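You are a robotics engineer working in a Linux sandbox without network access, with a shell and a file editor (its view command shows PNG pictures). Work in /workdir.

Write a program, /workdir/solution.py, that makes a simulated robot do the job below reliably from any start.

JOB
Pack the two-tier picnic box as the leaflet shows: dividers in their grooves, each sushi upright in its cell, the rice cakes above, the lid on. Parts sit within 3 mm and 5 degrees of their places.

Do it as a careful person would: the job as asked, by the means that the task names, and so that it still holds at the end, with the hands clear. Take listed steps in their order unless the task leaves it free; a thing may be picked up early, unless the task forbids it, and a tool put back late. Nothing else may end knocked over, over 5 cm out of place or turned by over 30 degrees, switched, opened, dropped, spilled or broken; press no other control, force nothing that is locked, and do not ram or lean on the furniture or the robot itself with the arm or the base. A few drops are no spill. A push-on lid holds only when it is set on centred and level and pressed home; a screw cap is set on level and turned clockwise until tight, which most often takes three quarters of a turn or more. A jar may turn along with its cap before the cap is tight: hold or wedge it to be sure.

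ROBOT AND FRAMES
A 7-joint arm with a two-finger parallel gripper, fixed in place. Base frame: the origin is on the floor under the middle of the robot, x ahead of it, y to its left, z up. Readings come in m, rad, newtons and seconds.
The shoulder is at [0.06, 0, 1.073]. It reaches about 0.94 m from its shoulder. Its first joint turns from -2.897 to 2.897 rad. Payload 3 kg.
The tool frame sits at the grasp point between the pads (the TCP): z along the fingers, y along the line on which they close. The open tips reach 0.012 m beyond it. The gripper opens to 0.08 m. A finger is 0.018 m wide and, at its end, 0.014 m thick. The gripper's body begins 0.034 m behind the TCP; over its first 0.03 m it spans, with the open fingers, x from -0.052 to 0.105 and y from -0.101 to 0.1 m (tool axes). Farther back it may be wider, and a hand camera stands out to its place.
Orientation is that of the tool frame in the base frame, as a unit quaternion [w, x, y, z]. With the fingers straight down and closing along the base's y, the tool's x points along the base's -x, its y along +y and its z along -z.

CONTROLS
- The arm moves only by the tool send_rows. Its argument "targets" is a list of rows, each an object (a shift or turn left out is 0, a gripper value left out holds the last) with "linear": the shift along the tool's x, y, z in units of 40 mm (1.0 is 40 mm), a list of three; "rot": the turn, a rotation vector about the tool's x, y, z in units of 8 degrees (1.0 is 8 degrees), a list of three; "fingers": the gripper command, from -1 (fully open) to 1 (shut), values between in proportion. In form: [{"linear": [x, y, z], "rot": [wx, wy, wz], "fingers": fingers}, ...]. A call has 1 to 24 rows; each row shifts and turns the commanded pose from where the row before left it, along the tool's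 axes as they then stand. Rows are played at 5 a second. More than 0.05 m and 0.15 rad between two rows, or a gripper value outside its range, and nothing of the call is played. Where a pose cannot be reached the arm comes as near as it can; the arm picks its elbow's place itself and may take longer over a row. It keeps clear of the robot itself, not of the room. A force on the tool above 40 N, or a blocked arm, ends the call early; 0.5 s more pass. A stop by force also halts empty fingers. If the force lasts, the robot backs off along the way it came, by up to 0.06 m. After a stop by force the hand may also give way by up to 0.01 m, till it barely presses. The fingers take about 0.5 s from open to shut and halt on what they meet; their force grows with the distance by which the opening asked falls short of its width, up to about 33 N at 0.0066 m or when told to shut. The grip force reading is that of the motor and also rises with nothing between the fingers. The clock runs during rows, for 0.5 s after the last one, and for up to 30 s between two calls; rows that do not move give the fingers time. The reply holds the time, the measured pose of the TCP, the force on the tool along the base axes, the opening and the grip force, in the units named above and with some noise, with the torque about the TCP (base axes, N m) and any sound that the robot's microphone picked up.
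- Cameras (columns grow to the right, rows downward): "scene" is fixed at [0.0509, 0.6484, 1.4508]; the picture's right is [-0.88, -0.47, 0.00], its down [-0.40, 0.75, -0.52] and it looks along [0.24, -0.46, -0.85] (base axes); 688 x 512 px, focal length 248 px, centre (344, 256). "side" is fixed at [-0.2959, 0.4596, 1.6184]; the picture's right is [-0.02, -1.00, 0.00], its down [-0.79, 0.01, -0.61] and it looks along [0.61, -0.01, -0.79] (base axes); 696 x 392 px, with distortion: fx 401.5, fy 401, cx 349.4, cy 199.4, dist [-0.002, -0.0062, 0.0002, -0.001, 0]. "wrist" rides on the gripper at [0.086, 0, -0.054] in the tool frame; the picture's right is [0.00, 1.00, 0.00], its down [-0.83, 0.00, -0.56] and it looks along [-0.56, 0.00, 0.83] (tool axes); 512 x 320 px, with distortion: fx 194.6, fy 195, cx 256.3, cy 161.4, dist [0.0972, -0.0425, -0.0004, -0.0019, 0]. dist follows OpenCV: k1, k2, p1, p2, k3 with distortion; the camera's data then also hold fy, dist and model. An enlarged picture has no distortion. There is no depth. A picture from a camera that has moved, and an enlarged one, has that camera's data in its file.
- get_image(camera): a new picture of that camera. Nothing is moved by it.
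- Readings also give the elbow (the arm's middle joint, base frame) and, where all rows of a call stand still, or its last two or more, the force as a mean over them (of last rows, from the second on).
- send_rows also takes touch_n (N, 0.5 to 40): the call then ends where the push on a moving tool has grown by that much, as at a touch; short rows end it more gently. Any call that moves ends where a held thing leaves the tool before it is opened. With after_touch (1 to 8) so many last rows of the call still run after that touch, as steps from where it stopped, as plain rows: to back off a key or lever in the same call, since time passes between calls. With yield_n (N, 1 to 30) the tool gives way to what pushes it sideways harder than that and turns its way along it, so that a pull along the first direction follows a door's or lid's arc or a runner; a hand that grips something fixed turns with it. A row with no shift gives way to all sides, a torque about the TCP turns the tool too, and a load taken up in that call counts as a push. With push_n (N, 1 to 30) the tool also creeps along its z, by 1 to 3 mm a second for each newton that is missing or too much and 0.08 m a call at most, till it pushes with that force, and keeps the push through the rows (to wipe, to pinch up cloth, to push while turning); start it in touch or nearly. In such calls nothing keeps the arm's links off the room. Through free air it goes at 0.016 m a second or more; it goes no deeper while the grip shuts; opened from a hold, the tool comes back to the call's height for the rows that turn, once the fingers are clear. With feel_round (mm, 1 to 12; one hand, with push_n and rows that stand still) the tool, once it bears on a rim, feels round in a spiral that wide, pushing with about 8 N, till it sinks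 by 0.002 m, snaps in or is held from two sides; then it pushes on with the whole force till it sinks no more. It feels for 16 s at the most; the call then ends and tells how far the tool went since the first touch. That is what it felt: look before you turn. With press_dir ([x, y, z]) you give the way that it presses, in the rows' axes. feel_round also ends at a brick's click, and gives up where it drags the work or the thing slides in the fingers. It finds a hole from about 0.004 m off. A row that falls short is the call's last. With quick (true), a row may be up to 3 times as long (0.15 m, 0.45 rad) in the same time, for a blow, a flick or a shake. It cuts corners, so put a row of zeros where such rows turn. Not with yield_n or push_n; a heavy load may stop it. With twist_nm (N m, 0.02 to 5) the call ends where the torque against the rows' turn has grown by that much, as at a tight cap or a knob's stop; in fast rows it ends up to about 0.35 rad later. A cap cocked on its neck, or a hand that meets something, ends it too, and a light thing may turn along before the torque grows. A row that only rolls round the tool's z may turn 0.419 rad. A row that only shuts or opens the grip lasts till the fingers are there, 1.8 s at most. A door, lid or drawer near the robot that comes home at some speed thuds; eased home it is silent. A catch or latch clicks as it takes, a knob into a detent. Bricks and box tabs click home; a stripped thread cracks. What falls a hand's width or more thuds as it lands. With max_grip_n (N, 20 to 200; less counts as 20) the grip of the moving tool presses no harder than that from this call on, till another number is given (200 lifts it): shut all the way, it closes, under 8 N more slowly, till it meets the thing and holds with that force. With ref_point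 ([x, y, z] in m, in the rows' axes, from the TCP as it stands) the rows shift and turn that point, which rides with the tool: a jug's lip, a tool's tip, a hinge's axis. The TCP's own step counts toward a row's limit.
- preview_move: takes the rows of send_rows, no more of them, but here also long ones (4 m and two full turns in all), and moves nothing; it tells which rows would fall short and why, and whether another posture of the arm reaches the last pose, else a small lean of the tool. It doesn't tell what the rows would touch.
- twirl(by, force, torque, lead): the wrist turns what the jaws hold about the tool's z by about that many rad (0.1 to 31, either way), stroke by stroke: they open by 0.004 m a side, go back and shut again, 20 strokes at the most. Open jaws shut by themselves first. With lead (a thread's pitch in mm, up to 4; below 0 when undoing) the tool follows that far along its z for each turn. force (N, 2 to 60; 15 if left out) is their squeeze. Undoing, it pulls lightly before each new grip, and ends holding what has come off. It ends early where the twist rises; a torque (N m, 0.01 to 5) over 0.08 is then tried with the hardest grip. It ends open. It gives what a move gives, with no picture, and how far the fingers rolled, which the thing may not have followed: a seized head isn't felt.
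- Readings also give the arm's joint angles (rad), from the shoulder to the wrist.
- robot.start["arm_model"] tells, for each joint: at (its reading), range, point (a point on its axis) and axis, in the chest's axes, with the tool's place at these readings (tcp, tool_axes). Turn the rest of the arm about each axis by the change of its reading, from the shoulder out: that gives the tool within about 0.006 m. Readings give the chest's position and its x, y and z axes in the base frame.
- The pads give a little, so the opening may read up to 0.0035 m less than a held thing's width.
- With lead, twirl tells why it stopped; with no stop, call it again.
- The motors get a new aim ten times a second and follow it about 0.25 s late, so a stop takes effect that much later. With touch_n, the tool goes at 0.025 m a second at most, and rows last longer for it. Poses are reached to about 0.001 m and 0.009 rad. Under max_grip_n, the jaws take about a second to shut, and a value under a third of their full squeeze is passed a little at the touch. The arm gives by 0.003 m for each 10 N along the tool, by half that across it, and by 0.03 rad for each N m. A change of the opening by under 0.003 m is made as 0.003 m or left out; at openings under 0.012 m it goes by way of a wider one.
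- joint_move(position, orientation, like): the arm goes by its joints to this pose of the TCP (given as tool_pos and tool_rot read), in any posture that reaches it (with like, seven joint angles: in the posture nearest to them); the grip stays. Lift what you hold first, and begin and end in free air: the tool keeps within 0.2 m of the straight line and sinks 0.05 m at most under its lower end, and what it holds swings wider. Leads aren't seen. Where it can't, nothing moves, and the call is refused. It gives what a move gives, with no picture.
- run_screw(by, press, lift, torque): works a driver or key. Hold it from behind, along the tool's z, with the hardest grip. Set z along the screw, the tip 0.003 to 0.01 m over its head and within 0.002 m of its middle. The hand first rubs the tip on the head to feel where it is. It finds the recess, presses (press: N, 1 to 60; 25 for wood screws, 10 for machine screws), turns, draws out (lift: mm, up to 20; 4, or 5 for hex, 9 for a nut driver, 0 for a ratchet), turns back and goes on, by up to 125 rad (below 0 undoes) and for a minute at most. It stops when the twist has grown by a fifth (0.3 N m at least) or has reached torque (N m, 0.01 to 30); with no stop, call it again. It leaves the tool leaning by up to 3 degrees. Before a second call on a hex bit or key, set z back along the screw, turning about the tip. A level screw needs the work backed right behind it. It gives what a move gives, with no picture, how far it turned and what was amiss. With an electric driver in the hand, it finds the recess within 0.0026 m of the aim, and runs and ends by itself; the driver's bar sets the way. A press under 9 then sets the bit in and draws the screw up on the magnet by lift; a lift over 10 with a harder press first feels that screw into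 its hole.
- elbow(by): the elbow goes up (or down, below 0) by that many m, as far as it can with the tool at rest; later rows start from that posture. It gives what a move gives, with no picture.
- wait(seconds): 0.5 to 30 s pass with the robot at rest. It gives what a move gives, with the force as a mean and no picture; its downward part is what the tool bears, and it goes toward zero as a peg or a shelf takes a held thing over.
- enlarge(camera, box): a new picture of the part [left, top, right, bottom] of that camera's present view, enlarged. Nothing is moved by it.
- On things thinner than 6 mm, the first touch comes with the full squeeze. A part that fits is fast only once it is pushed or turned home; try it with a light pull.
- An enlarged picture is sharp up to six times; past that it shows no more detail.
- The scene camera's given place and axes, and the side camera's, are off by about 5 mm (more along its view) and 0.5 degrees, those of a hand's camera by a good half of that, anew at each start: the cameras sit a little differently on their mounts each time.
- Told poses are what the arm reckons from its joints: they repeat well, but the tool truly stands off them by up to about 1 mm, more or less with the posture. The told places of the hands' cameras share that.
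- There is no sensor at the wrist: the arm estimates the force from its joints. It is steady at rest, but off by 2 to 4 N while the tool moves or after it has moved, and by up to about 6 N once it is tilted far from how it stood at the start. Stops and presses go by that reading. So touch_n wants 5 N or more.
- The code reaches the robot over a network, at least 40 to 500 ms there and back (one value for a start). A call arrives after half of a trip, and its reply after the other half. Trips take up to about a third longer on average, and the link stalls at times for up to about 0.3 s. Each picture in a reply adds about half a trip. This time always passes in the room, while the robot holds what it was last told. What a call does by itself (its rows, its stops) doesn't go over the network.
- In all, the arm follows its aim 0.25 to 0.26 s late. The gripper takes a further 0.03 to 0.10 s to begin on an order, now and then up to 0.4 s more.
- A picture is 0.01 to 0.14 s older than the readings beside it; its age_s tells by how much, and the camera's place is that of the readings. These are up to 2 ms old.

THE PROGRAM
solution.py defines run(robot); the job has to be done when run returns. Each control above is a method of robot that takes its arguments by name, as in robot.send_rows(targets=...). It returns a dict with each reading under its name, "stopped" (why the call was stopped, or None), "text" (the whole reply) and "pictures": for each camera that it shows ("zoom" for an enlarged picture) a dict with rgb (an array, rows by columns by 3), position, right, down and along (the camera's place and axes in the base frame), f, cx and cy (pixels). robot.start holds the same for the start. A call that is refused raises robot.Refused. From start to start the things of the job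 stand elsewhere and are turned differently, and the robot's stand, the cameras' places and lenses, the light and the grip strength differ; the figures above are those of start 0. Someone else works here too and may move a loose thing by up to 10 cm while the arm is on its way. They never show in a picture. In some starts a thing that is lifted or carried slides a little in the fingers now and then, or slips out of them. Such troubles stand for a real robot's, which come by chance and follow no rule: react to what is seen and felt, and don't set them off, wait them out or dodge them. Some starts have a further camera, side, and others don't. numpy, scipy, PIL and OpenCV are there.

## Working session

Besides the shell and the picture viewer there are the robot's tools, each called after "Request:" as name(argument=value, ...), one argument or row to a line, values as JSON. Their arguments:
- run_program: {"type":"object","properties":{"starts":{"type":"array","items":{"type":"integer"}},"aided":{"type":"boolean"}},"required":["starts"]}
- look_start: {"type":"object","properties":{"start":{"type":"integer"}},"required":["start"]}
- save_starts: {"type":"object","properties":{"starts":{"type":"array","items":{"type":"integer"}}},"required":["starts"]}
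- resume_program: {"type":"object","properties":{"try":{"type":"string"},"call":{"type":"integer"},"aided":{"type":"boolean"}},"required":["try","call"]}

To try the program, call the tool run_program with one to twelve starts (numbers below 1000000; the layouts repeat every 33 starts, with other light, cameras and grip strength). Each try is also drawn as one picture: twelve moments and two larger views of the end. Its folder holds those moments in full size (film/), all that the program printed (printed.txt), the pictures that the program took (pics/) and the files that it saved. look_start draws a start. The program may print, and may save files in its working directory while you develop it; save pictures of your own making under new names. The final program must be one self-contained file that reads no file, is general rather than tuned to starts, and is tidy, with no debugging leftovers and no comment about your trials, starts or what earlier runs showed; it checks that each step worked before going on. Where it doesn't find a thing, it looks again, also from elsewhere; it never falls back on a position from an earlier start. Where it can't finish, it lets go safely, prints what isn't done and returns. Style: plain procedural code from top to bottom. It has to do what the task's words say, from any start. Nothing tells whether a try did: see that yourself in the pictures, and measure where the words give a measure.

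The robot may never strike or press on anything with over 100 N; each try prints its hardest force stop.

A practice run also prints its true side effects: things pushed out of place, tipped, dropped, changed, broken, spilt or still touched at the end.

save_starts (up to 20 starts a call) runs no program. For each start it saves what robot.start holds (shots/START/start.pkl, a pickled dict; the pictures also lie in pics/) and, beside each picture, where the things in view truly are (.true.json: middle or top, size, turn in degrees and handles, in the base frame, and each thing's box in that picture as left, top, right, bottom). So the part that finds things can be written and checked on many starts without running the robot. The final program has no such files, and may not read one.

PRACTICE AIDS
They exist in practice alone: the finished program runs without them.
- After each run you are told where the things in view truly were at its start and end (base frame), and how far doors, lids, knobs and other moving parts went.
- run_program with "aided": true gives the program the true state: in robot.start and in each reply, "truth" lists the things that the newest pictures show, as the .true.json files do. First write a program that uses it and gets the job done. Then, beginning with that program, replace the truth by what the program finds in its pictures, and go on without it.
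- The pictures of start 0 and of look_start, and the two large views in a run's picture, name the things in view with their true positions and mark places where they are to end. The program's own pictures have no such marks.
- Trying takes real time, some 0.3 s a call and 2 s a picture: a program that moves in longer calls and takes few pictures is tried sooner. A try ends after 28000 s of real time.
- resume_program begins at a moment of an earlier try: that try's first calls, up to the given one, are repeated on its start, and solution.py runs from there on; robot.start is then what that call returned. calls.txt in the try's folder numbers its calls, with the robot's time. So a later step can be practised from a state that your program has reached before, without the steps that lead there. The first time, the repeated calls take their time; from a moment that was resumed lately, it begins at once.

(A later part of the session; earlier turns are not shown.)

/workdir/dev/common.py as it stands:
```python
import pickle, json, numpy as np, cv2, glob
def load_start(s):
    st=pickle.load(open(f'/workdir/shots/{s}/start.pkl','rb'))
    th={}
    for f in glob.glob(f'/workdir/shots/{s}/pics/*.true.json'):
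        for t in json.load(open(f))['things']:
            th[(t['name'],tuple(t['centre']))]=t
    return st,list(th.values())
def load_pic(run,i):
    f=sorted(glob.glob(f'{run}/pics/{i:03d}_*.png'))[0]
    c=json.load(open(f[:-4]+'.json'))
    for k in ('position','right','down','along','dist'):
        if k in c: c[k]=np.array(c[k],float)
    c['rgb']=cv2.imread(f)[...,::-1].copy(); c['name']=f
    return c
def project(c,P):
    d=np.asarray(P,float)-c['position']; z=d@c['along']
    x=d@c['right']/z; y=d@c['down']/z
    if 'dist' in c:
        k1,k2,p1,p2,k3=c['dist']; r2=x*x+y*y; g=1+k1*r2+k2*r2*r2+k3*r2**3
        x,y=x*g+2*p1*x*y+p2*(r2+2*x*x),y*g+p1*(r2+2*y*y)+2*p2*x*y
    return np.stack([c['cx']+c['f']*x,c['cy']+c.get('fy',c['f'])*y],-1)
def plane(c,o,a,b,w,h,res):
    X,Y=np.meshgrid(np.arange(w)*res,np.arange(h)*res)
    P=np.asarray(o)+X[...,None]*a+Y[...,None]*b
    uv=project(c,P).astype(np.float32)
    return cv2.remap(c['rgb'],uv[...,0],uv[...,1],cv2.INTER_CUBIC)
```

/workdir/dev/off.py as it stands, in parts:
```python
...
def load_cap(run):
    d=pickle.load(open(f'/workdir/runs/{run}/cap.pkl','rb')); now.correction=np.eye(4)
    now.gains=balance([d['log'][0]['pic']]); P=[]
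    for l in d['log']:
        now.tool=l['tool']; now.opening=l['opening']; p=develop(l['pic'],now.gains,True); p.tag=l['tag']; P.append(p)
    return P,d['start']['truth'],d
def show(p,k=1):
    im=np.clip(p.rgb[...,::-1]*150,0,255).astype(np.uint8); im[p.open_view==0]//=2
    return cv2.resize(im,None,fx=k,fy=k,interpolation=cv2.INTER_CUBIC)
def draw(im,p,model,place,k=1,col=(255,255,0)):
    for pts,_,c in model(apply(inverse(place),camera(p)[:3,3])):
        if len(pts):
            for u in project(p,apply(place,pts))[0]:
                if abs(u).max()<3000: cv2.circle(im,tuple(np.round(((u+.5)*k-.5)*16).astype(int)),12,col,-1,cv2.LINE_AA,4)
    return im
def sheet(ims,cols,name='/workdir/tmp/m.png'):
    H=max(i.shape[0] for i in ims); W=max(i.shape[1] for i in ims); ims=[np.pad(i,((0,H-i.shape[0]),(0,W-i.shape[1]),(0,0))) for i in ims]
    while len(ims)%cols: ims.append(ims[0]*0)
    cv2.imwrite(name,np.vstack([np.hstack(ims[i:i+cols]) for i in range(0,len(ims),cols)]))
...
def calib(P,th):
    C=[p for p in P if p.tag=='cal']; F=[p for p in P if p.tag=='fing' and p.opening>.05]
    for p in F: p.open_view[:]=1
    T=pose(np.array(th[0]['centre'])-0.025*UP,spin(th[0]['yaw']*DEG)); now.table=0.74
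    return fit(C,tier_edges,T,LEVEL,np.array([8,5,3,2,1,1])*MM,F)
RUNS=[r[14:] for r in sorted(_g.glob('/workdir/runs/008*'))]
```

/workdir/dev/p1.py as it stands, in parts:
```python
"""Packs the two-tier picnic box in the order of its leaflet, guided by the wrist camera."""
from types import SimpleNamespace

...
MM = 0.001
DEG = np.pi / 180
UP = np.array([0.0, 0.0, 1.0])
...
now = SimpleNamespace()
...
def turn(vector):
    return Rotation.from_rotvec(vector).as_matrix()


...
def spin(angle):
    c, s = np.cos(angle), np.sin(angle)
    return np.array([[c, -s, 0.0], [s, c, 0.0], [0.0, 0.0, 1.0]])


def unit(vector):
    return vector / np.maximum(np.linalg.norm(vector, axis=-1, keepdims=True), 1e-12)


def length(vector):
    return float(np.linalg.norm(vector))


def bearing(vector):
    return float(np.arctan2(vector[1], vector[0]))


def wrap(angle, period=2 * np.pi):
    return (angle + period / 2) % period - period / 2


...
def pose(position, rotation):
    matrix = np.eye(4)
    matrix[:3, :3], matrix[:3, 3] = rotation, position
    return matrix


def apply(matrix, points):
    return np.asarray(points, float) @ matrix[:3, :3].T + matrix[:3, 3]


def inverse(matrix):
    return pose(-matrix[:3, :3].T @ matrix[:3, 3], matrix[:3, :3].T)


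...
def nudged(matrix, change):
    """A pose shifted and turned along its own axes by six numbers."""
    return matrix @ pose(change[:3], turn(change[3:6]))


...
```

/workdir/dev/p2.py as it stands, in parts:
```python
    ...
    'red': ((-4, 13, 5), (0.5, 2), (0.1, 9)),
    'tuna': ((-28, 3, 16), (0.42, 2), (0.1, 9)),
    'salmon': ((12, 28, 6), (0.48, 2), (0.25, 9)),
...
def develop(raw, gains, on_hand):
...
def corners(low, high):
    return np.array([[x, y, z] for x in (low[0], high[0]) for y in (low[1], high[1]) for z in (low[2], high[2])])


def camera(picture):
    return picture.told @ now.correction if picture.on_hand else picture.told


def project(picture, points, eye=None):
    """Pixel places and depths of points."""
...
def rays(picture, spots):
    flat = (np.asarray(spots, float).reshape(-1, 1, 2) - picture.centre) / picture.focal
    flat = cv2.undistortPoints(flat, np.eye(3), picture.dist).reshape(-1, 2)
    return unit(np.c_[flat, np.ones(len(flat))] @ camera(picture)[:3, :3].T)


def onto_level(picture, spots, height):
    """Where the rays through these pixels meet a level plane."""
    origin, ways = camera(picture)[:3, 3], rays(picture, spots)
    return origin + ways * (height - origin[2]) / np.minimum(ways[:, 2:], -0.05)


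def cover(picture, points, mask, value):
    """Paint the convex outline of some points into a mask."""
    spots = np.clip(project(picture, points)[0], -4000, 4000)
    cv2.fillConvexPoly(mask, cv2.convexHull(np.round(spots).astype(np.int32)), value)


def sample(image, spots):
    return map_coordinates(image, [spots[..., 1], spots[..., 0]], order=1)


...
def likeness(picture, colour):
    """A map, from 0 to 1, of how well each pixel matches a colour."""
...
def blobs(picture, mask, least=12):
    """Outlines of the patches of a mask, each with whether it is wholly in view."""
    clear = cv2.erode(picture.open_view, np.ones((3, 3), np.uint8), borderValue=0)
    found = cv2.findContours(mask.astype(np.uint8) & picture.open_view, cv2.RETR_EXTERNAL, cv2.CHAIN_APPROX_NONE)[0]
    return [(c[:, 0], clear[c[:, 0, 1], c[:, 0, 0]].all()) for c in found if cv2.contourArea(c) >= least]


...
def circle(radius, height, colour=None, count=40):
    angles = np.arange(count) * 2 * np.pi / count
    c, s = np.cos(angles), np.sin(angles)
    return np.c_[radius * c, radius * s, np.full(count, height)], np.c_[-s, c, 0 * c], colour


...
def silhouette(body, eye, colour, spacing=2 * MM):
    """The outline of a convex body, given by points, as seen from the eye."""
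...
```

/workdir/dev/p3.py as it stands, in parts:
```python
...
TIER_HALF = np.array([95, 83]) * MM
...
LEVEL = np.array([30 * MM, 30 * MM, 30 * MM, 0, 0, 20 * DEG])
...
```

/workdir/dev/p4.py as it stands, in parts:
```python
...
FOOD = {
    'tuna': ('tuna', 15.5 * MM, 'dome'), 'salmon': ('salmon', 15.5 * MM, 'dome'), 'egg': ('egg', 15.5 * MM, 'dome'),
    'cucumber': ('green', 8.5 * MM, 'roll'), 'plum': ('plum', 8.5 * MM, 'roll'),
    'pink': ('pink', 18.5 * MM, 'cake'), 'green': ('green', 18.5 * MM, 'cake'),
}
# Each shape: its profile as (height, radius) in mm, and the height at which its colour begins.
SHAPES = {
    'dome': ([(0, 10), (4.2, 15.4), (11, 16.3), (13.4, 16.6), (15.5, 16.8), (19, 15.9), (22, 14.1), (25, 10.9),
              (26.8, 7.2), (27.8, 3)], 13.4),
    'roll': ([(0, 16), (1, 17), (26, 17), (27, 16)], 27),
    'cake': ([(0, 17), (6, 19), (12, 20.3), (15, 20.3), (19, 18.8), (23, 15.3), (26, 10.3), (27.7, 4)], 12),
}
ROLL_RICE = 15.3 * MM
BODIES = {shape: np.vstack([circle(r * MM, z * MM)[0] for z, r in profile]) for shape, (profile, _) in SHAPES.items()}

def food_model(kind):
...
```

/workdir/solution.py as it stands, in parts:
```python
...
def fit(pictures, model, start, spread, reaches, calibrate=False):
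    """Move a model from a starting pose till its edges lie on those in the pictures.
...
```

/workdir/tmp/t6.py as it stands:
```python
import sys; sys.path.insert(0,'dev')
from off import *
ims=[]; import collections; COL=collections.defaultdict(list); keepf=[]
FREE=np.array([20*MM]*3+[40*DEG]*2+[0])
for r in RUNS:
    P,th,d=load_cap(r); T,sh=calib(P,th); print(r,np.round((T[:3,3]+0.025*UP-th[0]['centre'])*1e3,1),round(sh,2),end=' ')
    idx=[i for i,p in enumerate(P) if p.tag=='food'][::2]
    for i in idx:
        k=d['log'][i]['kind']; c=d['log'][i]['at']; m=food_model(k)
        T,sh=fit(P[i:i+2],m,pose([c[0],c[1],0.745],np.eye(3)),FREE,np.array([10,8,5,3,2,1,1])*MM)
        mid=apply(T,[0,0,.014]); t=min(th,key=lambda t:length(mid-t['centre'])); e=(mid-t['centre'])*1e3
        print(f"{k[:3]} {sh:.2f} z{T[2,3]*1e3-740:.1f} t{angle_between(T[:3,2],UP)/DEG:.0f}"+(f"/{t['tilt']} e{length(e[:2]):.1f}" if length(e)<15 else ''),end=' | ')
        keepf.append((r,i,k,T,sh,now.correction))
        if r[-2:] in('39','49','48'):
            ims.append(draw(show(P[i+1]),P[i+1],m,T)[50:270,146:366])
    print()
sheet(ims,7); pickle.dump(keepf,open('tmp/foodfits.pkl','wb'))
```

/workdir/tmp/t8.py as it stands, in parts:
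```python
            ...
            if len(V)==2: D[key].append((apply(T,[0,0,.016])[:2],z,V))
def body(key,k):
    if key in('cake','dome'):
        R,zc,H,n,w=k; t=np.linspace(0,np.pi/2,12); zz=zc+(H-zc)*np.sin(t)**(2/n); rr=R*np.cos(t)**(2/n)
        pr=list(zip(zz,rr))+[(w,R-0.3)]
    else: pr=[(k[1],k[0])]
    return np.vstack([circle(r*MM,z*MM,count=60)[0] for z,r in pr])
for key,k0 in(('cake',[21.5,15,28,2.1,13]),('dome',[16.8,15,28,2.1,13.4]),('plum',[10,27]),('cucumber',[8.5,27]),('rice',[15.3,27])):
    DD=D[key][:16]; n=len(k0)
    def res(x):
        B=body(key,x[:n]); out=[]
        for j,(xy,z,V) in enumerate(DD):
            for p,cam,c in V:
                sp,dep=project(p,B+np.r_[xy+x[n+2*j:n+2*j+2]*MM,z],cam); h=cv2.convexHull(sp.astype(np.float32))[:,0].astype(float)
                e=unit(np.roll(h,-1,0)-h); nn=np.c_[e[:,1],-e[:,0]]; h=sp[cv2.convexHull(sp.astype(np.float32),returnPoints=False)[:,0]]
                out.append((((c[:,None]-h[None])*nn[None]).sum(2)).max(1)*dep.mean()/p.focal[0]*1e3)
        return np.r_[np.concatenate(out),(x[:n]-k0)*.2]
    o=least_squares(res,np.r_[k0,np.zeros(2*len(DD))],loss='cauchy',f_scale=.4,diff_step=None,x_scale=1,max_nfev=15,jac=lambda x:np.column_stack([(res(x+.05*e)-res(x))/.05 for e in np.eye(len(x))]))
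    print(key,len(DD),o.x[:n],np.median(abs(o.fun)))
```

```bash
cd /workdir && python3 - <<'E'
s=open('dev/p4.py').read()
a=s.index("SHAPES = {"); b=s.index("BODIES =")
s=s[:a]+'''SHAPES = {
    'dome': ([(0, 10), (4.2, 15.4), (11, 16.3), (13.6, 16.7), (16, 17), (19.5, 16), (22.5, 14.1), (25.3, 10.9),
              (27.2, 7.2), (28.2, 3)], 13.6),
    'roll': ([(0, 16), (1, 17), (26.6, 17), (27.6, 16)], 27.6),
    'cake': ([(0, 17), (8, 20), (15, 21.5), (17.5, 20.6), (20, 19.1), (23, 16.4), (26, 12), (28.3, 5)], 15),
}
ROLL_RICE = 15.4 * MM
'''+s[b:]
s=s.replace("('plum', 8.5 * MM","('plum', 9.2 * MM").replace("18.5 * MM","20 * MM")
open('dev/p4.py','w').write(s)
E
cat > tmp/t9.py <<'E'
import sys; sys.path.insert(0,'dev')
from off import *
ims=[]
x=np.load('tmp/cal004.npy')
for run,ids in(('runs/006_start1',(71,75,83,91)),('runs/005_start16',(16,20,23,27))):
  for i in ids:
    raw=load_pic(run,i); now.tool=np.eye(4); now.opening=.08
    p=develop(raw,1/np.array([1.13,1.03,.84])/130,False); ims.append(show(p))
sheet(ims,4)
E
python3 tmp/t9.py; grep -n "" runs/006_start1/calls.txt | sed -n '1,3p'; sed -i 's/^sheet(ims,7); /#/' tmp/t6.py; python3 tmp/t6.py | cut -c10-
```

```text
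1:1 3.6 s send_rows
2:2 4.5 s elbow
3:3 4.6 s get_image
33 [-0.9 -0.3 -0. ] 0.95 plu 0.80 z-0.4 t2 | cuc 0.88 z0.3 t2/0 e1.0 | sal 0.98 z0.7 t1/0 e1.7 | tun 0.87 z0.3 t7/0 e1.6 | egg 0.97 z10.5 t1/0 e0.9 | pin 0.85 z0.5 t8 | gre 0.90 z9.7 t8 | 
36 [-0.7  0.6 -0.3] 0.97 sal 1.00 z-0.5 t1/0 e0.8 | cuc 0.84 z-0.2 t3/0 e0.5 | plu 0.83 z9.6 t2 | tun 0.79 z9.1 t5/0 e0.9 | egg 0.99 z-0.4 t0/0 e0.9 | pin 0.97 z9.3 t8 | gre 0.98 z-0.6 t7 | 
37 [ 1.2 -1.3  0.3] 0.96 cuc 0.96 z10.6 t2/0 e0.5 | tun 0.89 z-0.1 t3/0 e0.6 | sal 0.92 z11.7 t0/0 e0.7 | plu 0.77 z10.3 t3 | egg 0.99 z11.4 t1/0 e0.4 | gre 0.88 z10.4 t8 | pin 0.95 z0.1 t9 | 
38 [ 0.4 -0.5  0.9] 0.99 cuc 0.92 z11.0 t2/0 e1.3 | egg 0.98 z1.1 t1/0 e0.5 | tun 0.73 z10.0 t5/0 e0.4 | sal 1.00 z12.0 t0/0 e0.6 | gre 0.92 z0.6 t7 | pin 0.97 z10.6 t7 | 
39 [-1.1  0.3  0.5] 0.99 egg 0.97 z0.9 t2/0 e1.5 | sal 0.91 z11.4 t2/0 e1.5 | plu 0.84 z0.6 t3 | tun 0.78 z9.7 t4/0 e1.1 | cuc 0.88 z7.4 t25/23 e0.8 | pin 0.98 z10.0 t25 | gre 0.90 z-0.5 t8 | 
41 [-0.4 -0.8  0.2] 0.92 sal 0.97 z10.5 t1/0 e1.3 | plu 0.88 z9.6 t2 | egg 0.99 z10.3 t1/0 e0.6 | cuc 0.94 z-0.1 t1/0 e1.0 | tun 0.94 z9.7 t4/0 e1.7 | pin 1.00 z9.3 t28 | gre 0.94 z9.5 t9 | 
43 [-1.  -0.2 -0.1] 0.87 plu 0.79 z0.2 t1 | egg 0.98 z0.3 t1/0 e0.5 | cuc 0.94 z10.2 t1/0 e0.8 | sal 0.90 z11.3 t0/0 e0.4 | tun 0.93 z-0.0 t4/0 e0.9 | gre 0.98 z2.6 t15 | pin 0.99 z9.8 t5 | 
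44 [ 0.7 -1.5 -0.5] 0.94 sal 0.98 z-0.2 t2/0 e1.8 | tun 0.94 z-0.5 t3/0 e1.8 | cuc 0.85 z9.7 t4/0 e0.4 | plu 0.87 z-0.7 t2 | egg 0.99 z10.6 t1/0 e1.7 | pin 0.94 z10.1 t8 | gre 0.88 z-0.2 t8 | 
46 [ 0.6 -0.1  1. ] 0.94 egg 0.98 z0.3 t1/0 e0.9 | plu 0.82 z9.4 t2 | tun 0.55 z1.2 t38/0 e0.7 | sal 0.88 z10.7 t1/0 e0.7 | cuc 0.95 z-0.4 t2/0 e1.2 | pin 0.95 z9.6 t9 | gre 0.83 z-0.1 t9 | 
48 [-1.3 -0.6 -0. ] 0.95 egg 0.89 z8.6 t41/40 e1.1 | plu 0.79 z-0.1 t2 | sal 0.97 z11.4 t1/0 e1.2 | cuc 0.94 z6.3 t21/20 e1.5 | tun 0.92 z-0.3 t3/0 e1.1 | gre 0.96 z9.9 t7 | pin 0.94 z7.4 t20 | 
49 [ 0.2 -2.1 -0.3] 0.95 tun 0.72 z9.8 t7/0 e1.3 | egg 1.00 z0.8 t1/0 e1.0 | sal 1.00 z0.9 t1/0 e1.4 | plu 0.87 z10.0 t1 | cuc 0.90 z6.5 t24/22 e1.7 | pin 1.00 z9.8 t6 | gre 0.94 z10.1 t7 | 
50 [-0.3  0.3 -0.4] 0.97 cuc 0.90 z0.2 t2/0 e0.7 | egg 0.97 z10.8 t2/0 e0.4 | sal 0.97 z0.4 t1/0 e1.2 | plu 0.84 z10.6 t3 | tun 0.79 z10.7 t5/0 e0.8 | pin 0.92 z9.6 t6 | gre 0.87 z0.6 t7 | 
```

View /workdir/tmp/m.png

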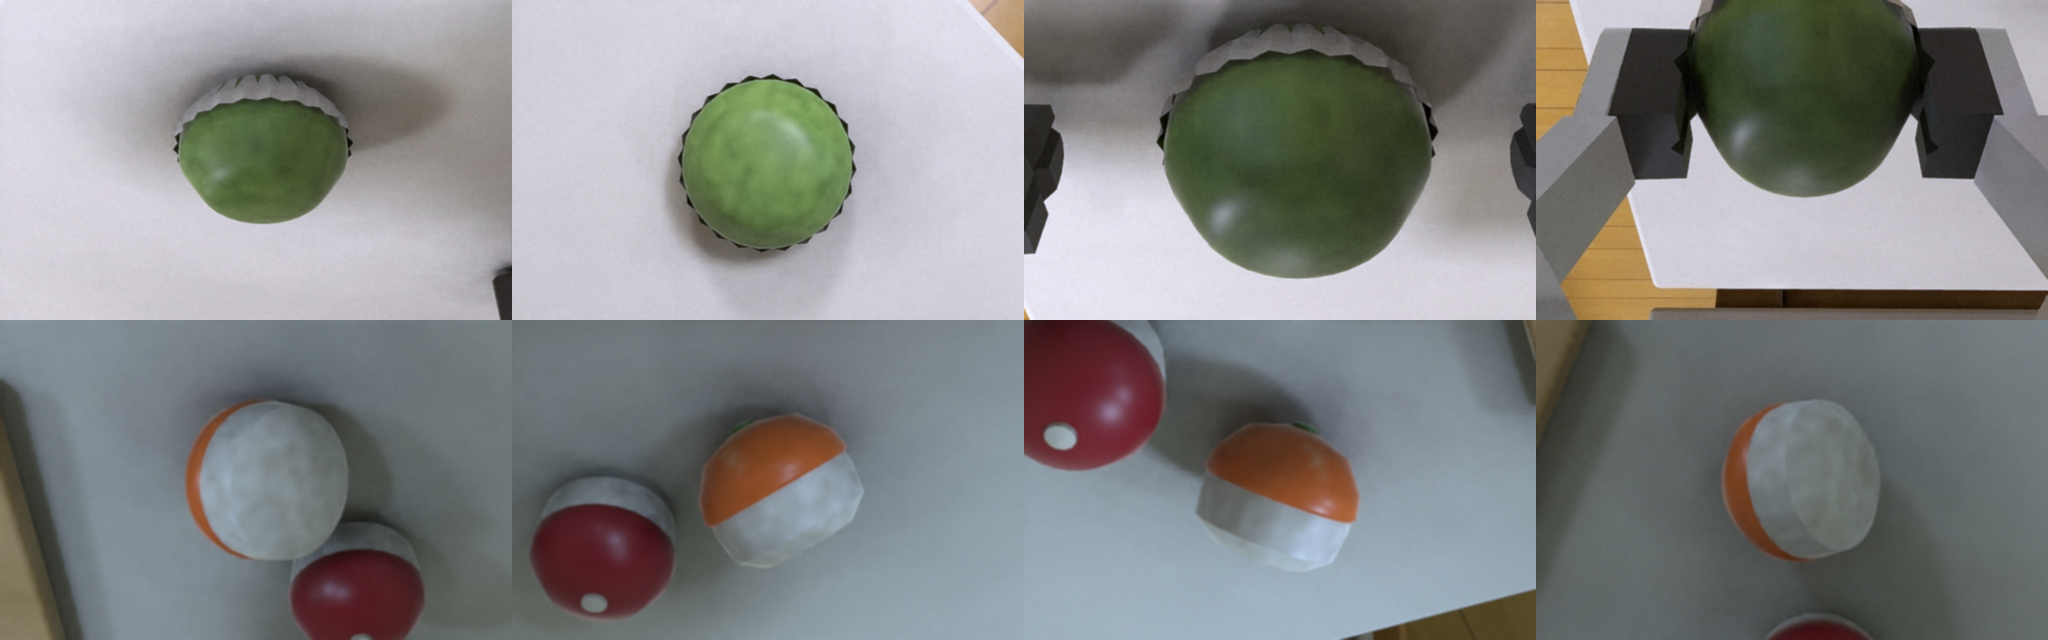

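```bash
cd /workdir && python3 - <<'E'
s=open('dev/p2.py').read()
s=s.replace("'tuna': ((-28, 3, 16), (0.42, 2), (0.1, 9)),","'tuna': ((-28, 13, 6), (0.42, 2), (0.1, 9)),")
open('dev/p2.py','w').write(s)
s=open('tmp/t8.py').read()
s=s.replace("def body(key,k):","""x4=np.load('tmp/cal004.npy'); V=[]
for i in(71,75,83):
    raw=load_pic('runs/006_start1',i); p=develop(raw,1/np.array([1.10,1.0,.88])/130,False); p.told=nudged(p.told,x4[:6])
    c=max(cv2.findContours((likeness(p,'green')>.5).astype(np.uint8),cv2.RETR_EXTERNAL,cv2.CHAIN_APPROX_NONE)[0],key=cv2.contourArea)[::2,0].astype(float); c+=0.5*unit(c-c.mean(0)); V.append((p,p.told,c))
xy=onto_level(V[1][0],V[1][2].mean(0),0.755)[0,:2]
D['cake']=[(xy,0.739,V)]+D['cake'][:10]
def body(key,k):""").replace("""        R,zc,H,n,w=k; t=np.linspace(0,np.pi/2,12); zz=zc+(H-zc)*np.sin(t)**(2/n); rr=R*np.cos(t)**(2/n)
        pr=list(zip(zz,rr))+[(w,R-0.3)]""","        pr=np.reshape(k,(-1,2))")
a=s.index("for key,k0 in(("); b=s.index("\n",a)
s=s[:a]+"for key,k0 in(('cake',[14,21.5,18,20.5,24.5,15.5,27,10]),):"+s[b:]
s=s.replace("B+np.r_[xy+x[n+2*j:n+2*j+2]*MM,z]","B+np.r_[xy+x[n+2*j:n+2*j+2]*MM,z+(x[-1]*MM if j==0 else 0)]").replace("np.zeros(2*len(DD))","np.zeros(2*len(DD)+1)").replace("print(key,len(DD),o.x[:n]","print(key,len(DD),o.x[-1],o.x[:n]")
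open('tmp/t8b.py','w').write(s)
E
timeout 550 python3 tmp/t8b.py
```

```text
cake 11 -0.6546958505910367 [12.9786 22.3778 16.6555 21.2031 26.7631 14.4863 29.2319  9.3366] 0.2309237382614803
```

```bash
cd /workdir && python3 - <<'E'
s=open('dev/p4.py').read()
s=s.replace("[(0, 17), (8, 20), (15, 21.5), (17.5, 20.6), (20, 19.1), (23, 16.4), (26, 12), (28.3, 5)], 15)","[(0, 16), (6, 20), (13, 22.3), (16.7, 21.2), (26.8, 14.5), (29.2, 9.3), (30, 1)], 13)")
s+='''

def overlap(picture, kind, place):
    """How well the coloured patch that a piece of food would show covers the one in the picture."""
    colour, radius, shape = FOOD[kind]
    body, waist = BODIES[shape], SHAPES[shape][1] * MM
    expected, near = np.zeros_like(picture.open_view), np.zeros_like(picture.open_view)
    cover(picture, apply(place, circle(radius, waist)[0] if shape == 'roll' else body[body[:, 2] >= waist]), expected, 1)
    if apply(inverse(place), camera(picture)[:3, 3])[2] < waist:
        cover(picture, apply(place, body[body[:, 2] <= waist]), expected, 0)
    cover(picture, apply(place, 1.25 * (body - FOOD_MIDDLE) + FOOD_MIDDLE), near, 1)
    seen = (likeness(picture, colour) > 0.5) & (near & picture.open_view > 0)
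    expected = expected & picture.open_view > 0
    return np.sum(seen & expected), np.sum(seen | expected)


def fit_food(kind, pictures, middle):
    """The pose of a piece of food near this point, however it lies, and how well it matches."""
    model, results = food_model(kind), []

    def attempt(middle, tilt, spread, bonus):
        start = pose(middle - turn(tilt) @ FOOD_MIDDLE, turn(tilt))
        place, share = fit(pictures, model, start, [20 * MM] * 3 + [spread] * 2 + [0], np.array([9, 6, 3, 2, 1]) * MM)
        both, either = np.sum([overlap(picture, kind, place) for picture in pictures], 0)
        results.append((0.3 * share + 0.7 * both / max(either, 1) + bonus, place))

    attempt(middle, np.zeros(3), 0, 0.035)
    middle = apply(results[0][1], FOOD_MIDDLE) if results[0][0] > 0.5 else middle
    for tilt, count in ((0, 1), (35, 5), (80, 6), (125, 6)):
        for heading in np.arange(count) * 2 * np.pi / count:
            attempt(middle, spin(heading)[:, 0] * tilt * DEG, 40 * DEG, 0.0)
        merit, place = max(results, key=lambda result: result[0])
        if merit > 0.9:
            break
    return place, merit
'''
s=s.replace("ROLL_RICE = 15.4 * MM\n","ROLL_RICE = 15.4 * MM\nFOOD_MIDDLE = 14 * MM * UP\n")
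open('dev/p4.py','w').write(s)
s=open('dev/p3.py').read()
s+='''

# ---------------------------------------------------------------- the lid, the dividers and the leaflet

LID_TOP, HANDLE_TOP = 10 * MM, 28 * MM
HANDLE_HALF = np.array([30, 7]) * MM
DIVIDER_LENGTH = {'long': 179 * MM, 'short': 155 * MM, 'plain': 155 * MM}
DIVIDER_HEIGHT, DIVIDER_THICKNESS, RACK_FLOOR = 24 * MM, 4 * MM, 4 * MM
LEAFLET_SIZE = np.array([420, 297]) * MM


def slab(half, low, high):
    return corners([*-np.asarray(half), low], [*half, high])


def lid_edges(eye):
    return [silhouette(slab(TIER_HALF, 4 * MM, LID_TOP), eye, 'darkness', 4 * MM),
            silhouette(slab(HANDLE_HALF, LID_TOP, HANDLE_TOP), eye, 'redness', 1.5 * MM)]


def spot_lids(picture, foot):
    """Poses of lids that stand at this height: a red handle on a dark plate."""
    places = []
    for outline, whole in blobs(picture, likeness(picture, 'red') > 0.5, 25):
        flat = onto_level(picture, outline, foot + 21 * MM)[:, :2].astype(np.float32)
        middle, sides, angle = cv2.minAreaRect(flat)
        if whole and 45 * MM < max(sides) < 90 * MM and 8 * MM < min(sides) < 45 * MM:
            start = pose([*middle, foot], spin(angle * DEG + (sides[1] > sides[0]) * np.pi / 2))
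            if sample(likeness(picture, 'black'), project(picture, apply(start, circle(0.05, LID_TOP)[0]))[0]).mean() > 0.4:
                tries = [fit([picture], lid_edges, nudged(start, [0, 0, 0, 0, 0, twist * DEG]), LEVEL * [1, 1, 0.1, 1, 1, 1],
                             np.array([14, 8, 4, 2]) * MM) for twist in (0, -12, 12)]
                place, share = max(tries, key=lambda result: result[1])
                if share > 0.6:
                    places.append(place)
    return places


def divider_body(kind):
    half, cut = DIVIDER_LENGTH[kind] / 2, 2 * MM
    return np.vstack([slab([half, DIVIDER_THICKNESS / 2], cut, DIVIDER_HEIGHT - cut),
                      slab([half - cut, DIVIDER_THICKNESS / 2], 0, DIVIDER_HEIGHT)])


def divider_model(kind):
    return lambda eye: [silhouette(divider_body(kind), eye, 'gold')]


def spot_rack(picture):
    """The middle and direction of the largest group of golden strips, with its area; or None."""
    step, height = 2 * MM, now.table + 22 * MM
    grid = np.mgrid[-0.45:0.45:step, -0.45:0.45:step].transpose(1, 2, 0) + picture.tool[:2, 3]
    spots = project(picture, np.dstack([grid, np.full(grid.shape[:2], height)]))[0]
    gold = sample(likeness(picture, 'gold') * (picture.hsv[..., 1] > 0.48) * picture.open_view, spots)
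    groups = cv2.morphologyEx((gold > 0.5).astype(np.uint8), cv2.MORPH_CLOSE, np.ones((11, 11)))
    best = None
    for outline in cv2.findContours(groups, cv2.RETR_EXTERNAL, cv2.CHAIN_APPROX_NONE)[0]:
        inside = cv2.drawContours(np.zeros_like(groups), [outline], 0, 1, -1) > 0
        area, sides = inside.sum() * step ** 2, np.array(cv2.minAreaRect(outline)[1]) * step
        if area > 0.002 and 0.13 < sides.max() < 0.28:
            across = np.gradient(cv2.GaussianBlur(gold, (0, 0), 1))
            stripes = (across[0] + 1j * across[1])[inside] ** 2
            merit = abs(stripes.sum())
            if merit > 0.4 * np.abs(stripes).sum() and (best is None or merit > best[0]):
                best = merit, pose([*grid[inside].mean(0), now.table + RACK_FLOOR], spin(np.angle(stripes.sum()) / 2 + np.pi / 2))
    return best


def spot_dividers(picture, rack):
    """The dividers that stand side by side around this pose, as (kind, pose, how clearly it is notched below)."""
    tries = []
    for offset in np.arange(-90, 91, 6) * MM:
        for kind in ('long', 'short'):
            start = nudged(rack, [0, offset, 0, 0, 0, 0])
            place, share = fit([picture], divider_model(kind), start, [20 * MM, 10 * MM, 0, 0, 0, 5 * DEG],
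                               np.array([12, 6, 3, 1.5]) * MM)

            def gold(x, z):
                points = [[side * x * MM, 0, z * MM] for side in (1, -1)]
                return sample(likeness(picture, 'gold'), project(picture, apply(place, points))[0]).mean()

            half = DIVIDER_LENGTH[kind] / 2 / MM
            if share > 0.6 and gold(half - 4, 12) > 0.6 > 0.4 > gold(half + 4, 12):
                tries.append((share, kind, place, gold(16, 3) - gold(26, 3)))
    tries.sort(key=lambda item: -item[0])
    return [item[1:] for i, item in enumerate(tries)
            if all(abs(apply(inverse(other[2]), item[2][:3, 3])[1]) > 18 * MM for other in tries[:i])]


def spot_leaflet(pictures):
    """Points all over the leaflet, from the print that several pictures share; or None."""
    finder, marks, points = cv2.SIFT_create(contrastThreshold=0.02), [], []
    for picture in pictures:
        grey = np.clip(picture.rgb.mean(2) * 150, 0, 255).astype(np.uint8)
        keys, looks = finder.detectAndCompute(grey, picture.open_view)
        if len(keys) > 2:
            marks.append((camera(picture)[:3, 3], rays(picture, [key.pt for key in keys]), looks))
    for (a, ways_a, looks_a), (b, ways_b, looks_b) in combinations(marks, 2):
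        for first, second in cv2.BFMatcher().knnMatch(looks_a, looks_b, k=2):
            way_a, way_b = ways_a[first.queryIdx], ways_b[first.trainIdx]
            if first.distance < 0.85 * second.distance and way_a @ way_b < 0.99:
                s, t = np.linalg.lstsq(np.column_stack([way_a, -way_b]), b - a, rcond=None)[0]
                point = a + s * way_a
                if length(point - b - t * way_b) < 3 * MM and 0.1 < s < 0.7 and 0.02 < point[2] - now.table < 0.3:
                    points.append(point)
    points, best, chance = np.array(points), [], np.random.default_rng(0)
    for _ in range(600 if len(points) > 10 else 0):
        a, b, c = points[chance.choice(len(points), 3, replace=False)]
        normal = unit(np.cross(b - a, c - a))
        near = points[np.abs((points - a) @ normal) < 3 * MM]
        if 0.2 < abs(normal[2]) < 0.75 and len(near) > len(best):
            best = near
    if len(best) < 12:
        return None
    middle = best.mean(0)
    normal = np.linalg.svd(best - middle)[2][2]
    across = unit(np.cross(UP, normal))
    upward = unit(UP - normal * normal[2])
    foot = middle - upward * (middle[2] - now.table) / upward[2]
    seen = np.clip((best - foot) @ across, -LEAFLET_SIZE[0], LEAFLET_SIZE[0])
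    sides = sorted([seen.max() - LEAFLET_SIZE[0], seen.min()])[0], sorted([seen.min() + LEAFLET_SIZE[0], seen.max()])[1]
    u, v = np.meshgrid(np.arange(*sides, 8 * MM), np.arange(0, LEAFLET_SIZE[1] + 12 * MM, 8 * MM))
    return foot + u.reshape(-1, 1) * across + v.reshape(-1, 1) * upward
'''
open('dev/p3.py','w').write(s)
s=open('dev/p1.py').read().replace("from types import","from itertools import combinations\nfrom types import"); open('dev/p1.py','w').write(s)
E
cat > tmp/t10.py <<'E'
import sys; sys.path.insert(0,'dev')
from off import *
ims=[]
def err(T,t,h): 
    e=(apply(T,[0,0,h])-t['centre'])*1e3; return f"({e[0]:.1f},{e[1]:.1f},{e[2]:.1f},{wrap(bearing(T[:3,0])/DEG-t['yaw'],180):.1f})"
for r in RUNS:
    P,th,d=load_cap(r); calib(P,th); S=[p for p in P if p.tag in('first','survey')]; G=lambda t:[p for p in P if p.tag==t][0]
    t0=time.time(); print(r[-2:],'lid',[err(T,th[2],.014) for p in S+[G('lid')] for T in spot_lids(p,.74)],f'{time.time()-t0:.1f}s')
    t0=time.time(); R=[spot_rack(p) for p in S]; print('   rack',[(round(x[0]),err(x[1],th[5],.012)) if x else None for x in R],f'{time.time()-t0:.1f}s')
    t0=time.time(); Dv=spot_dividers(G('rack'),max([x for x in R if x],key=lambda x:x[0])[1]); o=[]
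    for k,T,n in Dv:
        t=min(th,key=lambda t:length(T[:3,3]-t['centre'])); o.append(f"{k[0]}/{t['name'][0]}{n:.1f}"+err(T,t,.012))
    print('   div',*o,f'{time.time()-t0:.1f}s')
    t0=time.time(); L=spot_leaflet(S+[p for p in P if p.tag=='cal'])
    if L is None: print('   NO LEAFLET')
    else:
        a=th[7]['yaw']*DEG; O=pose(np.array(th[7]['centre'])+.233*spin(a)[:,1],spin(a)); O[2,3]=.74; l=apply(inverse(O),L); n=np.linalg.svd(l-l.mean(0),full_matrices=False)[2][2]; b=l[l[:,2]<1e-3]
        print('   leaf',b[0][:2],b[-1][:2],'slope',round(np.degrees(np.arccos(abs(n[2]))),1),f'{time.time()-t0:.1f}s')
    if len(ims)<8:
        p=G('rack'); im=show(p)
        for k,T,n in Dv: draw(im,p,divider_model(k),T)
        ims.append(im); p=G('lid'); im=show(p)
        for T in spot_lids(p,.74): draw(im,p,lid_edges,T)
        ims.append(im); p=S[2]; im=show(p)
        if L is not None: draw(im,p,lambda e:[(L[::3],0,0)],np.eye(4))
        ims.append(im); ims.append(show(G('div')))
sheet(ims,4)
E
python3 tmp/t10.py
```

```text
33 lid ['(-2.8,7.5,-8.3,-0.1)', '(-5.3,15.1,-10.9,-0.0)', '(3.6,3.2,-7.7,0.0)', '(-0.0,1.0,-4.4,-0.1)'] 0.3s
   rack [(77, '(15.7,14.5,0.0,0.0)'), (119, '(4.0,-0.6,0.0,0.1)'), (127, '(-1.1,4.5,0.0,-0.0)'), (94, '(-10.8,14.3,0.0,1.2)')] 0.1s
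   div s/s0.0(-1.3,0.3,-0.0,0.1) l/l0.2(-0.4,0.2,0.0,0.2) l/l-0.1(-0.6,0.2,0.0,0.1) s/s0.1(-0.4,0.3,-0.0,0.2) 0.8s
   leaf [-0.3008  0.1876] [0.1471 0.1768] slope 59.7 0.3s
36 lid ['(-6.0,14.9,-9.3,0.0)', '(1.2,11.2,-9.7,0.1)', '(5.3,6.7,-8.6,0.1)', '(-0.2,1.8,-5.1,-0.1)'] 0.3s
   rack [(52, '(32.0,14.8,0.0,-0.5)'), (130, '(5.8,-1.1,0.0,0.1)'), (121, '(0.8,6.2,0.0,0.2)'), (100, '(-11.3,17.0,0.0,1.2)')] 0.1s
   div s/s0.0(0.8,-0.2,-0.0,0.2) l/l-0.1(-0.1,1.5,-0.0,0.2) l/l0.0(-0.3,1.3,-0.0,0.3) 0.7s
   leaf [-0.3137  0.1716] [0.1903 0.1742] slope 58.8 0.3s
37 lid ['(1.9,6.7,-10.7,-0.6)', '(5.2,7.5,-11.1,-0.4)', '(10.2,1.4,-9.5,-0.6)', '(2.1,0.2,-3.8,-0.6)'] 0.3s
   rack [(73, '(10.4,7.7,0.0,-0.5)'), (104, '(8.6,-3.3,0.0,-0.4)'), (111, '(1.1,2.6,0.0,-0.0)'), (83, '(-9.1,11.3,0.0,1.1)')] 0.1s
   div s/s0.0(-0.1,0.5,-0.0,-0.2) l/l-0.2(1.8,-0.0,-0.0,-0.0) l/l-0.0(2.0,0.3,0.0,-0.0) 0.7s
   leaf [-0.1882  0.1872] [0.2437 0.1754] slope 60.1 0.3s
38 lid ['(-4.9,15.8,-11.0,0.6)', '(1.8,10.4,-9.7,0.7)', '(6.4,6.4,-9.2,0.6)', '(1.3,2.1,-3.9,0.5)'] 0.3s
   rack [(39, '(44.4,12.5,0.0,0.2)'), (137, '(5.9,-2.1,0.0,0.0)'), (134, '(-0.3,5.1,0.0,0.2)'), (98, '(-10.2,15.4,0.0,1.3)')] 0.1s
   div l/l0.1(1.9,0.9,0.0,0.2) s/s0.0(0.8,-0.1,-0.0,0.1) l/l0.0(1.8,1.0,0.0,0.2) s/s0.0(0.5,1.3,0.0,0.2) 0.7s
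   leaf [-0.2234  0.1611] [0.2406 0.165 ] slope 58.8 0.2s
39 lid ['(-1.2,8.8,-9.8,-0.5)', '(2.3,9.0,-10.7,-0.6)', '(4.8,2.5,-7.5,-0.3)', '(0.7,1.2,-3.9,-0.5)'] 0.3s
   rack [(92, '(4.8,9.4,0.0,-0.6)'), (132, '(4.7,1.1,0.0,-0.1)'), (124, '(-1.5,5.1,0.0,-0.1)'), (86, '(-13.6,14.0,0.0,1.3)')] 0.1s
   div s/s0.0(-1.3,0.3,-0.0,-0.1) l/l-0.1(0.3,0.8,0.0,0.1) l/l-0.0(0.2,1.1,0.0,0.0) s/s0.0(-0.9,1.2,-0.0,0.1) 0.7s
   leaf [-0.1924  0.1781] [0.2232 0.196 ] slope 60.1 0.3s
41 lid ['(1.1,6.3,-8.9,-0.4)', '(3.8,5.8,-8.8,-0.4)', '(6.7,1.1,-7.8,-0.3)', '(1.0,-0.2,-3.7,-0.4)'] 0.4s
   rack [(86, '(10.4,7.4,0.0,-0.3)'), (115, '(7.7,-1.9,0.0,-0.4)'), (115, '(1.8,3.6,0.0,-0.4)'), (88, '(-6.6,11.5,0.0,0.8)')] 0.1s
   div s/s0.0(-0.6,-1.7,-0.0,-0.3) l/l-0.0(0.4,-0.2,-0.0,-0.1) l/l0.3(0.7,-0.2,-0.0,-0.1) 0.8s
   leaf [0.2102 0.1613] [-0.2137  0.1703] slope 60.0 0.4s
43 lid ['(-1.8,6.6,-8.0,-0.1)', '(-4.5,12.1,-8.7,-0.1)', '(1.1,6.9,-8.4,-0.2)', '(3.6,2.6,-7.3,0.1)', '(0.2,0.8,-4.0,-0.2)'] 0.3s
   rack [(84, '(9.5,8.3,0.0,0.2)'), (135, '(5.3,-0.6,0.0,-0.5)'), (126, '(0.2,3.1,0.0,-0.0)'), (98, '(-5.3,10.8,0.0,1.0)')] 0.1s
   div s/s0.0(0.0,-0.3,-0.0,-0.0) l/l0.1(0.1,0.5,0.0,-0.0) l/l0.1(-0.0,0.2,-0.0,-0.0) 0.7s
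   leaf [0.107  0.1197] [-0.361   0.1805] slope 59.7 0.3s
44 lid ['(2.0,5.4,-7.4,-0.5)', '(4.4,4.3,-8.3,-0.5)', '(5.3,-0.6,-7.9,-0.3)', '(1.6,-0.7,-4.3,-0.6)'] 0.4s
   rack [(82, '(4.3,5.0,0.0,-0.1)'), (119, '(6.2,-0.2,0.0,-0.8)'), (106, '(0.5,3.9,0.0,0.0)'), (73, '(-12.7,11.7,0.0,1.4)')] 0.1s
   div s/s0.0(0.0,-1.3,-0.0,-0.5) l/l-0.1(1.4,-1.1,0.0,-0.3) l/l-0.0(1.2,-0.6,0.0,-0.4) 0.8s
   leaf [-0.2844  0.1641] [0.1386 0.1933] slope 60.3 0.4s
46 lid ['(0.8,6.1,-8.8,0.0)', '(-1.6,12.2,-10.3,-0.1)', '(2.7,6.5,-8.1,0.0)', '(3.1,1.6,-2.9,-0.1)', '(1.1,1.4,-2.6,-0.1)'] 0.4s
   rack [(61, '(6.6,7.3,0.0,-0.2)'), (106, '(6.7,-0.5,0.0,-0.4)'), (110, '(2.6,3.3,0.0,0.0)'), (79, '(-2.4,10.7,0.0,1.7)')] 0.1s
   div s/s0.0(0.7,0.2,-0.0,-0.0) l/l0.0(1.8,0.8,0.0,-0.1) l/l-0.0(1.8,1.6,0.0,-0.0) 0.8s
   leaf [-0.1633  0.134 ] [0.2759 0.1602] slope 60.1 0.4s
48 lid ['(-3.4,6.6,-8.3,0.2)', '(-6.5,12.3,-9.0,0.0)', '(0.0,9.1,-10.4,0.3)', '(4.9,4.2,-9.7,0.2)', '(-0.1,1.3,-4.4,0.3)'] 0.4s
   rack [(93, '(7.2,8.4,0.0,-0.2)'), (136, '(4.4,-1.1,0.0,-0.3)'), (134, '(-0.2,3.8,0.0,-0.2)'), (110, '(-9.4,12.7,0.0,0.7)')] 0.1s
   div s/s0.0(-0.3,-0.8,-0.0,0.2) l/l0.0(0.3,1.3,0.0,0.2) l/l-0.0(-0.2,1.0,0.0,0.2) 0.8s
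   leaf [0.2777 0.1992] [-0.1619  0.1811] slope 59.5 0.3s
49 lid ['(-1.2,6.6,-9.1,-0.2)', '(2.5,7.6,-11.1,-0.1)', '(8.6,1.7,-11.5,-0.0)', '(1.5,0.1,-4.8,-0.1)'] 0.3s
   rack [(103, '(4.6,4.4,0.0,-0.5)'), (127, '(4.8,-1.6,0.0,-0.5)'), (125, '(-0.2,2.2,0.0,-0.5)'), (87, '(-10.7,11.6,0.0,1.4)')] 0.1s
   div s/s0.0(0.1,-1.4,-0.0,-0.2) l/l0.0(0.4,-0.3,0.0,-0.0) l/l-0.2(0.7,-0.1,0.0,-0.1) 0.8s
   leaf [0.1511 0.16  ] [-0.296   0.1878] slope 59.4 0.4s
50 lid ['(1.8,6.8,-6.7,0.2)', '(1.5,11.4,-6.9,0.3)', '(3.3,5.3,-7.6,0.1)', '(3.7,1.6,-6.6,0.3)', '(1.1,0.7,-4.0,0.2)'] 0.3s
   rack [(63, '(7.2,1.5,0.0,1.2)'), (97, '(1.3,-6.6,0.0,-0.4)'), (92, '(2.6,1.9,0.0,0.4)'), (70, '(4.6,18.8,0.0,2.6)')] 0.1s
   div s/s0.0(-0.2,-0.3,-0.0,0.3) l/l0.0(0.7,0.5,-0.0,0.3) s/s0.0(0.1,0.6,-0.0,0.1) l/l0.2(0.8,0.4,0.0,0.3) 0.8s
   leaf [0.2388 0.1677] [-0.2085  0.1415] slope 58.7 0.4s
```

View /workdir/tmp/m.png

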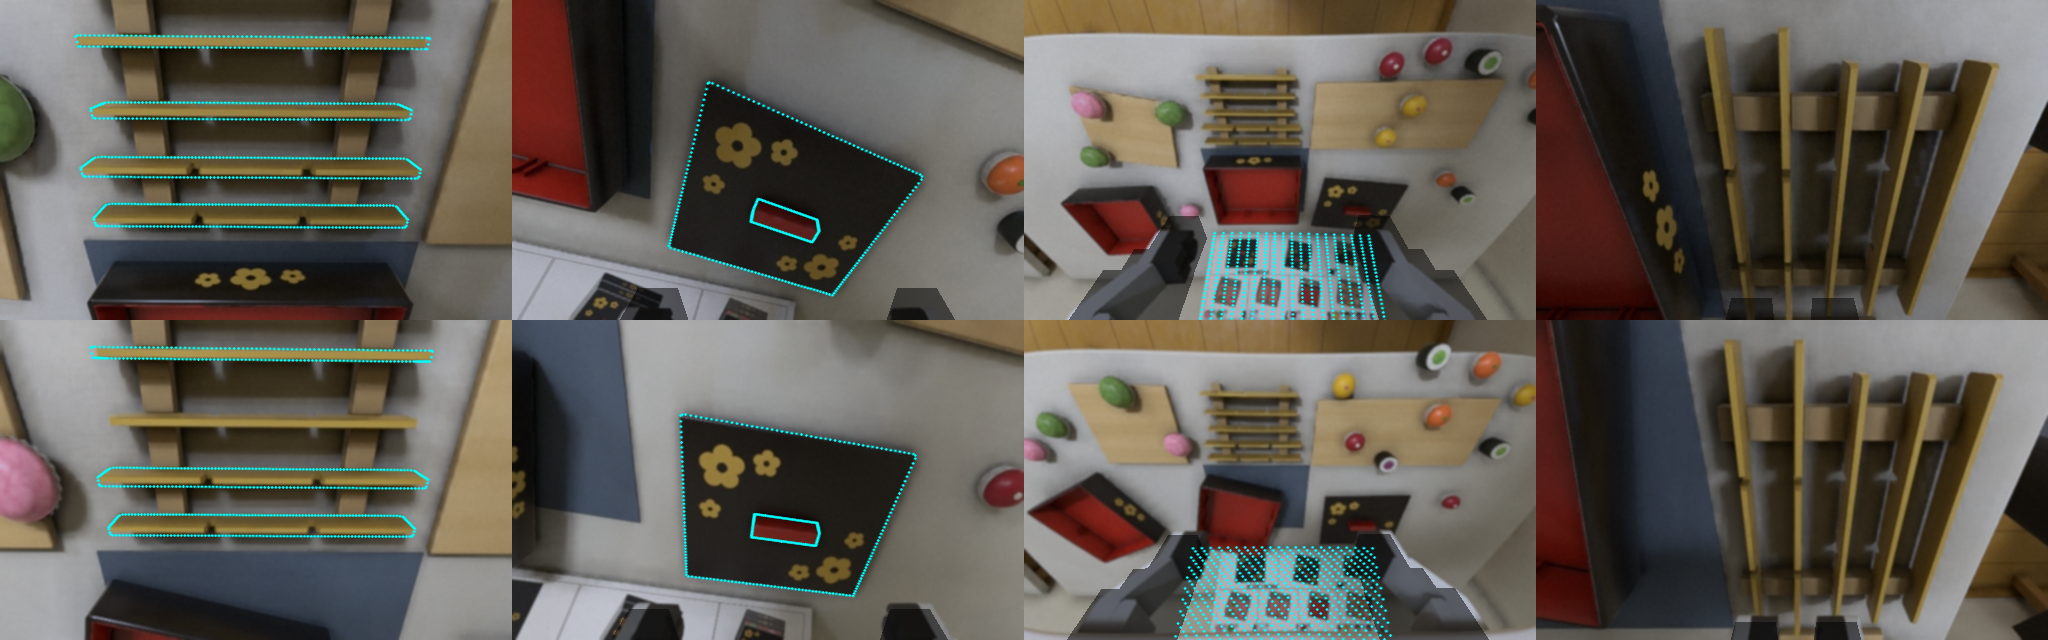

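```bash
cd /workdir && cat > tmp/t11.py <<'E'
import sys; sys.path.insert(0,'dev')
from off import *
def err(T,t,h): 
    e=(apply(T,[0,0,h])-t['centre'])*1e3; return np.r_[e,wrap(bearing(T[:3,0])/DEG-t['yaw'],180)]
for r in ('007_start2','007_start7','007_start12'):
    P,th,d=load_cap(r); calib(P,th); S=[p for p in P if p.tag in('first','survey')]; G=lambda t:[p for p in P if p.tag==t][0]
    R=[spot_rack(p) for p in S]; Dv=spot_dividers(G('rack'),max([x for x in R if x],key=lambda x:x[0])[1]); o=[]
    for k,T,n in Dv:
        t=min(th,key=lambda t:length(T[:3,3]-t['centre'])); o.append(f"{k[0]}/{t['name'][0]}{n:.1f}{np.round(err(T,t,.012)[[0,1,3]],1)}")
    print(*o)
A={}
for r in RUNS:
    P,th,d=load_cap(r); calib(P,th); p=[p for p in P if p.tag=='lid'][0]; t=th[2]; T0=pose(np.array(t['centre'])-.014*UP,spin(t['yaw']*DEG))
    for name,(c,lo,sh) in dict(a=(1.5,4,0),b=(2.5,4,0),c=(2,5,.5),d=(1.5,5.5,.8),e=(2,6,1)).items():
        body=np.vstack([slab(TIER_HALF-sh*MM,lo*MM,LID_TOP-c*MM),slab(TIER_HALF-(c+sh)*MM,lo*MM,LID_TOP)])
        T,s=fit([p],lambda eye:[silhouette(body,eye,'darkness',4*MM)],T0,LEVEL,np.array([4,2,1])*MM); A.setdefault(name,[]).append(np.r_[err(T,t,.014),s,apply(inverse(p.tool),T[:3,3])[0]*1e3-apply(inverse(p.tool),T0[:3,3])[0]*1e3])
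    for name,(c,lo,top) in dict(h0=(0,10,28),h1=(1.5,10,28),h2=(1.5,11,28)).items():
        body=np.vstack([slab(HANDLE_HALF,lo*MM,(top-c)*MM),slab(HANDLE_HALF-c*MM,lo*MM,top*MM)])
        T,s=fit([p],lambda eye:[silhouette(body,eye,'redness',1*MM)],T0,LEVEL*[1,1,0,1,1,1],np.array([4,2,1])*MM); A.setdefault(name,[]).append(np.r_[err(T,t,.014),s,apply(inverse(p.tool),T[:3,3])[0]*1e3-apply(inverse(p.tool),T0[:3,3])[0]*1e3])
    p=[p for p in P if p.tag=='div'][0]; t=th[4]; T0=pose(np.array(t['centre'])-.012*UP,spin(t['yaw']*DEG))
    for name,sp in dict(div=[.01,.01,0,0,0,.1],divz=[.01,.01,.01,0,0,.1]).items():
        T,s=fit([p],divider_model('long'),T0,sp,np.array([4,2,1])*MM); A.setdefault(name,[]).append(np.r_[err(T,t,.012),s,apply(inverse(p.tool),T[:3,3])[0]*1e3-apply(inverse(p.tool),T0[:3,3])[0]*1e3])
for k,v in A.items(): print(k,np.round(np.mean(v,0),2),np.round(np.std(v,0),2))
E
python3 tmp/t11.py
```

```text
s/p0.0[1.2 1.2 0. ] s/s1.0[0.5 0.5 0.2] s/s1.0[1.  0.9 0.1]
s/p0.0[ 3.3  0.6 -0.2] l/l0.0[ 2.3  0.4 -0.1] s/s1.0[ 3.   0.2 -0.1] s/s1.0[ 2.8 -0.2  0.1]
l/l0.0[-0.9  1.6  0. ] s/s1.0[-1.6  1.7  0.1] s/s0.9[-1.3  1.2 -0. ] l/l-0.0[-0.5  1.5  0.3] s/p-0.0[-0.8  1.5  0. ]
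a [ 0.52  0.58 -2.53 -0.14  0.98 -0.74] [0.79 0.8  0.66 0.32 0.02 0.52]
b [ 0.37  0.45 -1.44 -0.13  0.98 -0.54] [0.8  0.81 0.66 0.32 0.02 0.53]
c [-0.16 -0.22 -0.67 -0.12  0.98  0.35] [0.82 0.84 0.65 0.31 0.02 0.53]
d [-0.43 -0.58 -0.44 -0.12  0.98  0.81] [0.84 0.87 0.64 0.31 0.02 0.53]
e [-0.76 -0.96  0.65 -0.11  0.98  1.33] [0.88 0.91 0.63 0.32 0.02 0.54]
h0 [ 0.33 -0.22 -0.   -0.11  0.59  0.01] [0.78 0.55 0.   1.28 0.15 0.43]
h1 [ 0.21 -0.15 -0.   -0.26  0.74  0.02] [0.9  0.66 0.   0.82 0.14 0.61]
h2 [-0.18 -0.45 -0.   -0.03  0.86  0.52] [0.89 0.78 0.   0.43 0.07 0.68]
div [-0.38  0.2   0.    0.04  0.81 -0.45] [1.02 1.16 0.   0.2  0.08 1.43]
divz [-0.47  0.25  5.78  0.03  0.83 -0.53] [1.04 1.1  4.52 0.19 0.06 1.41]
```

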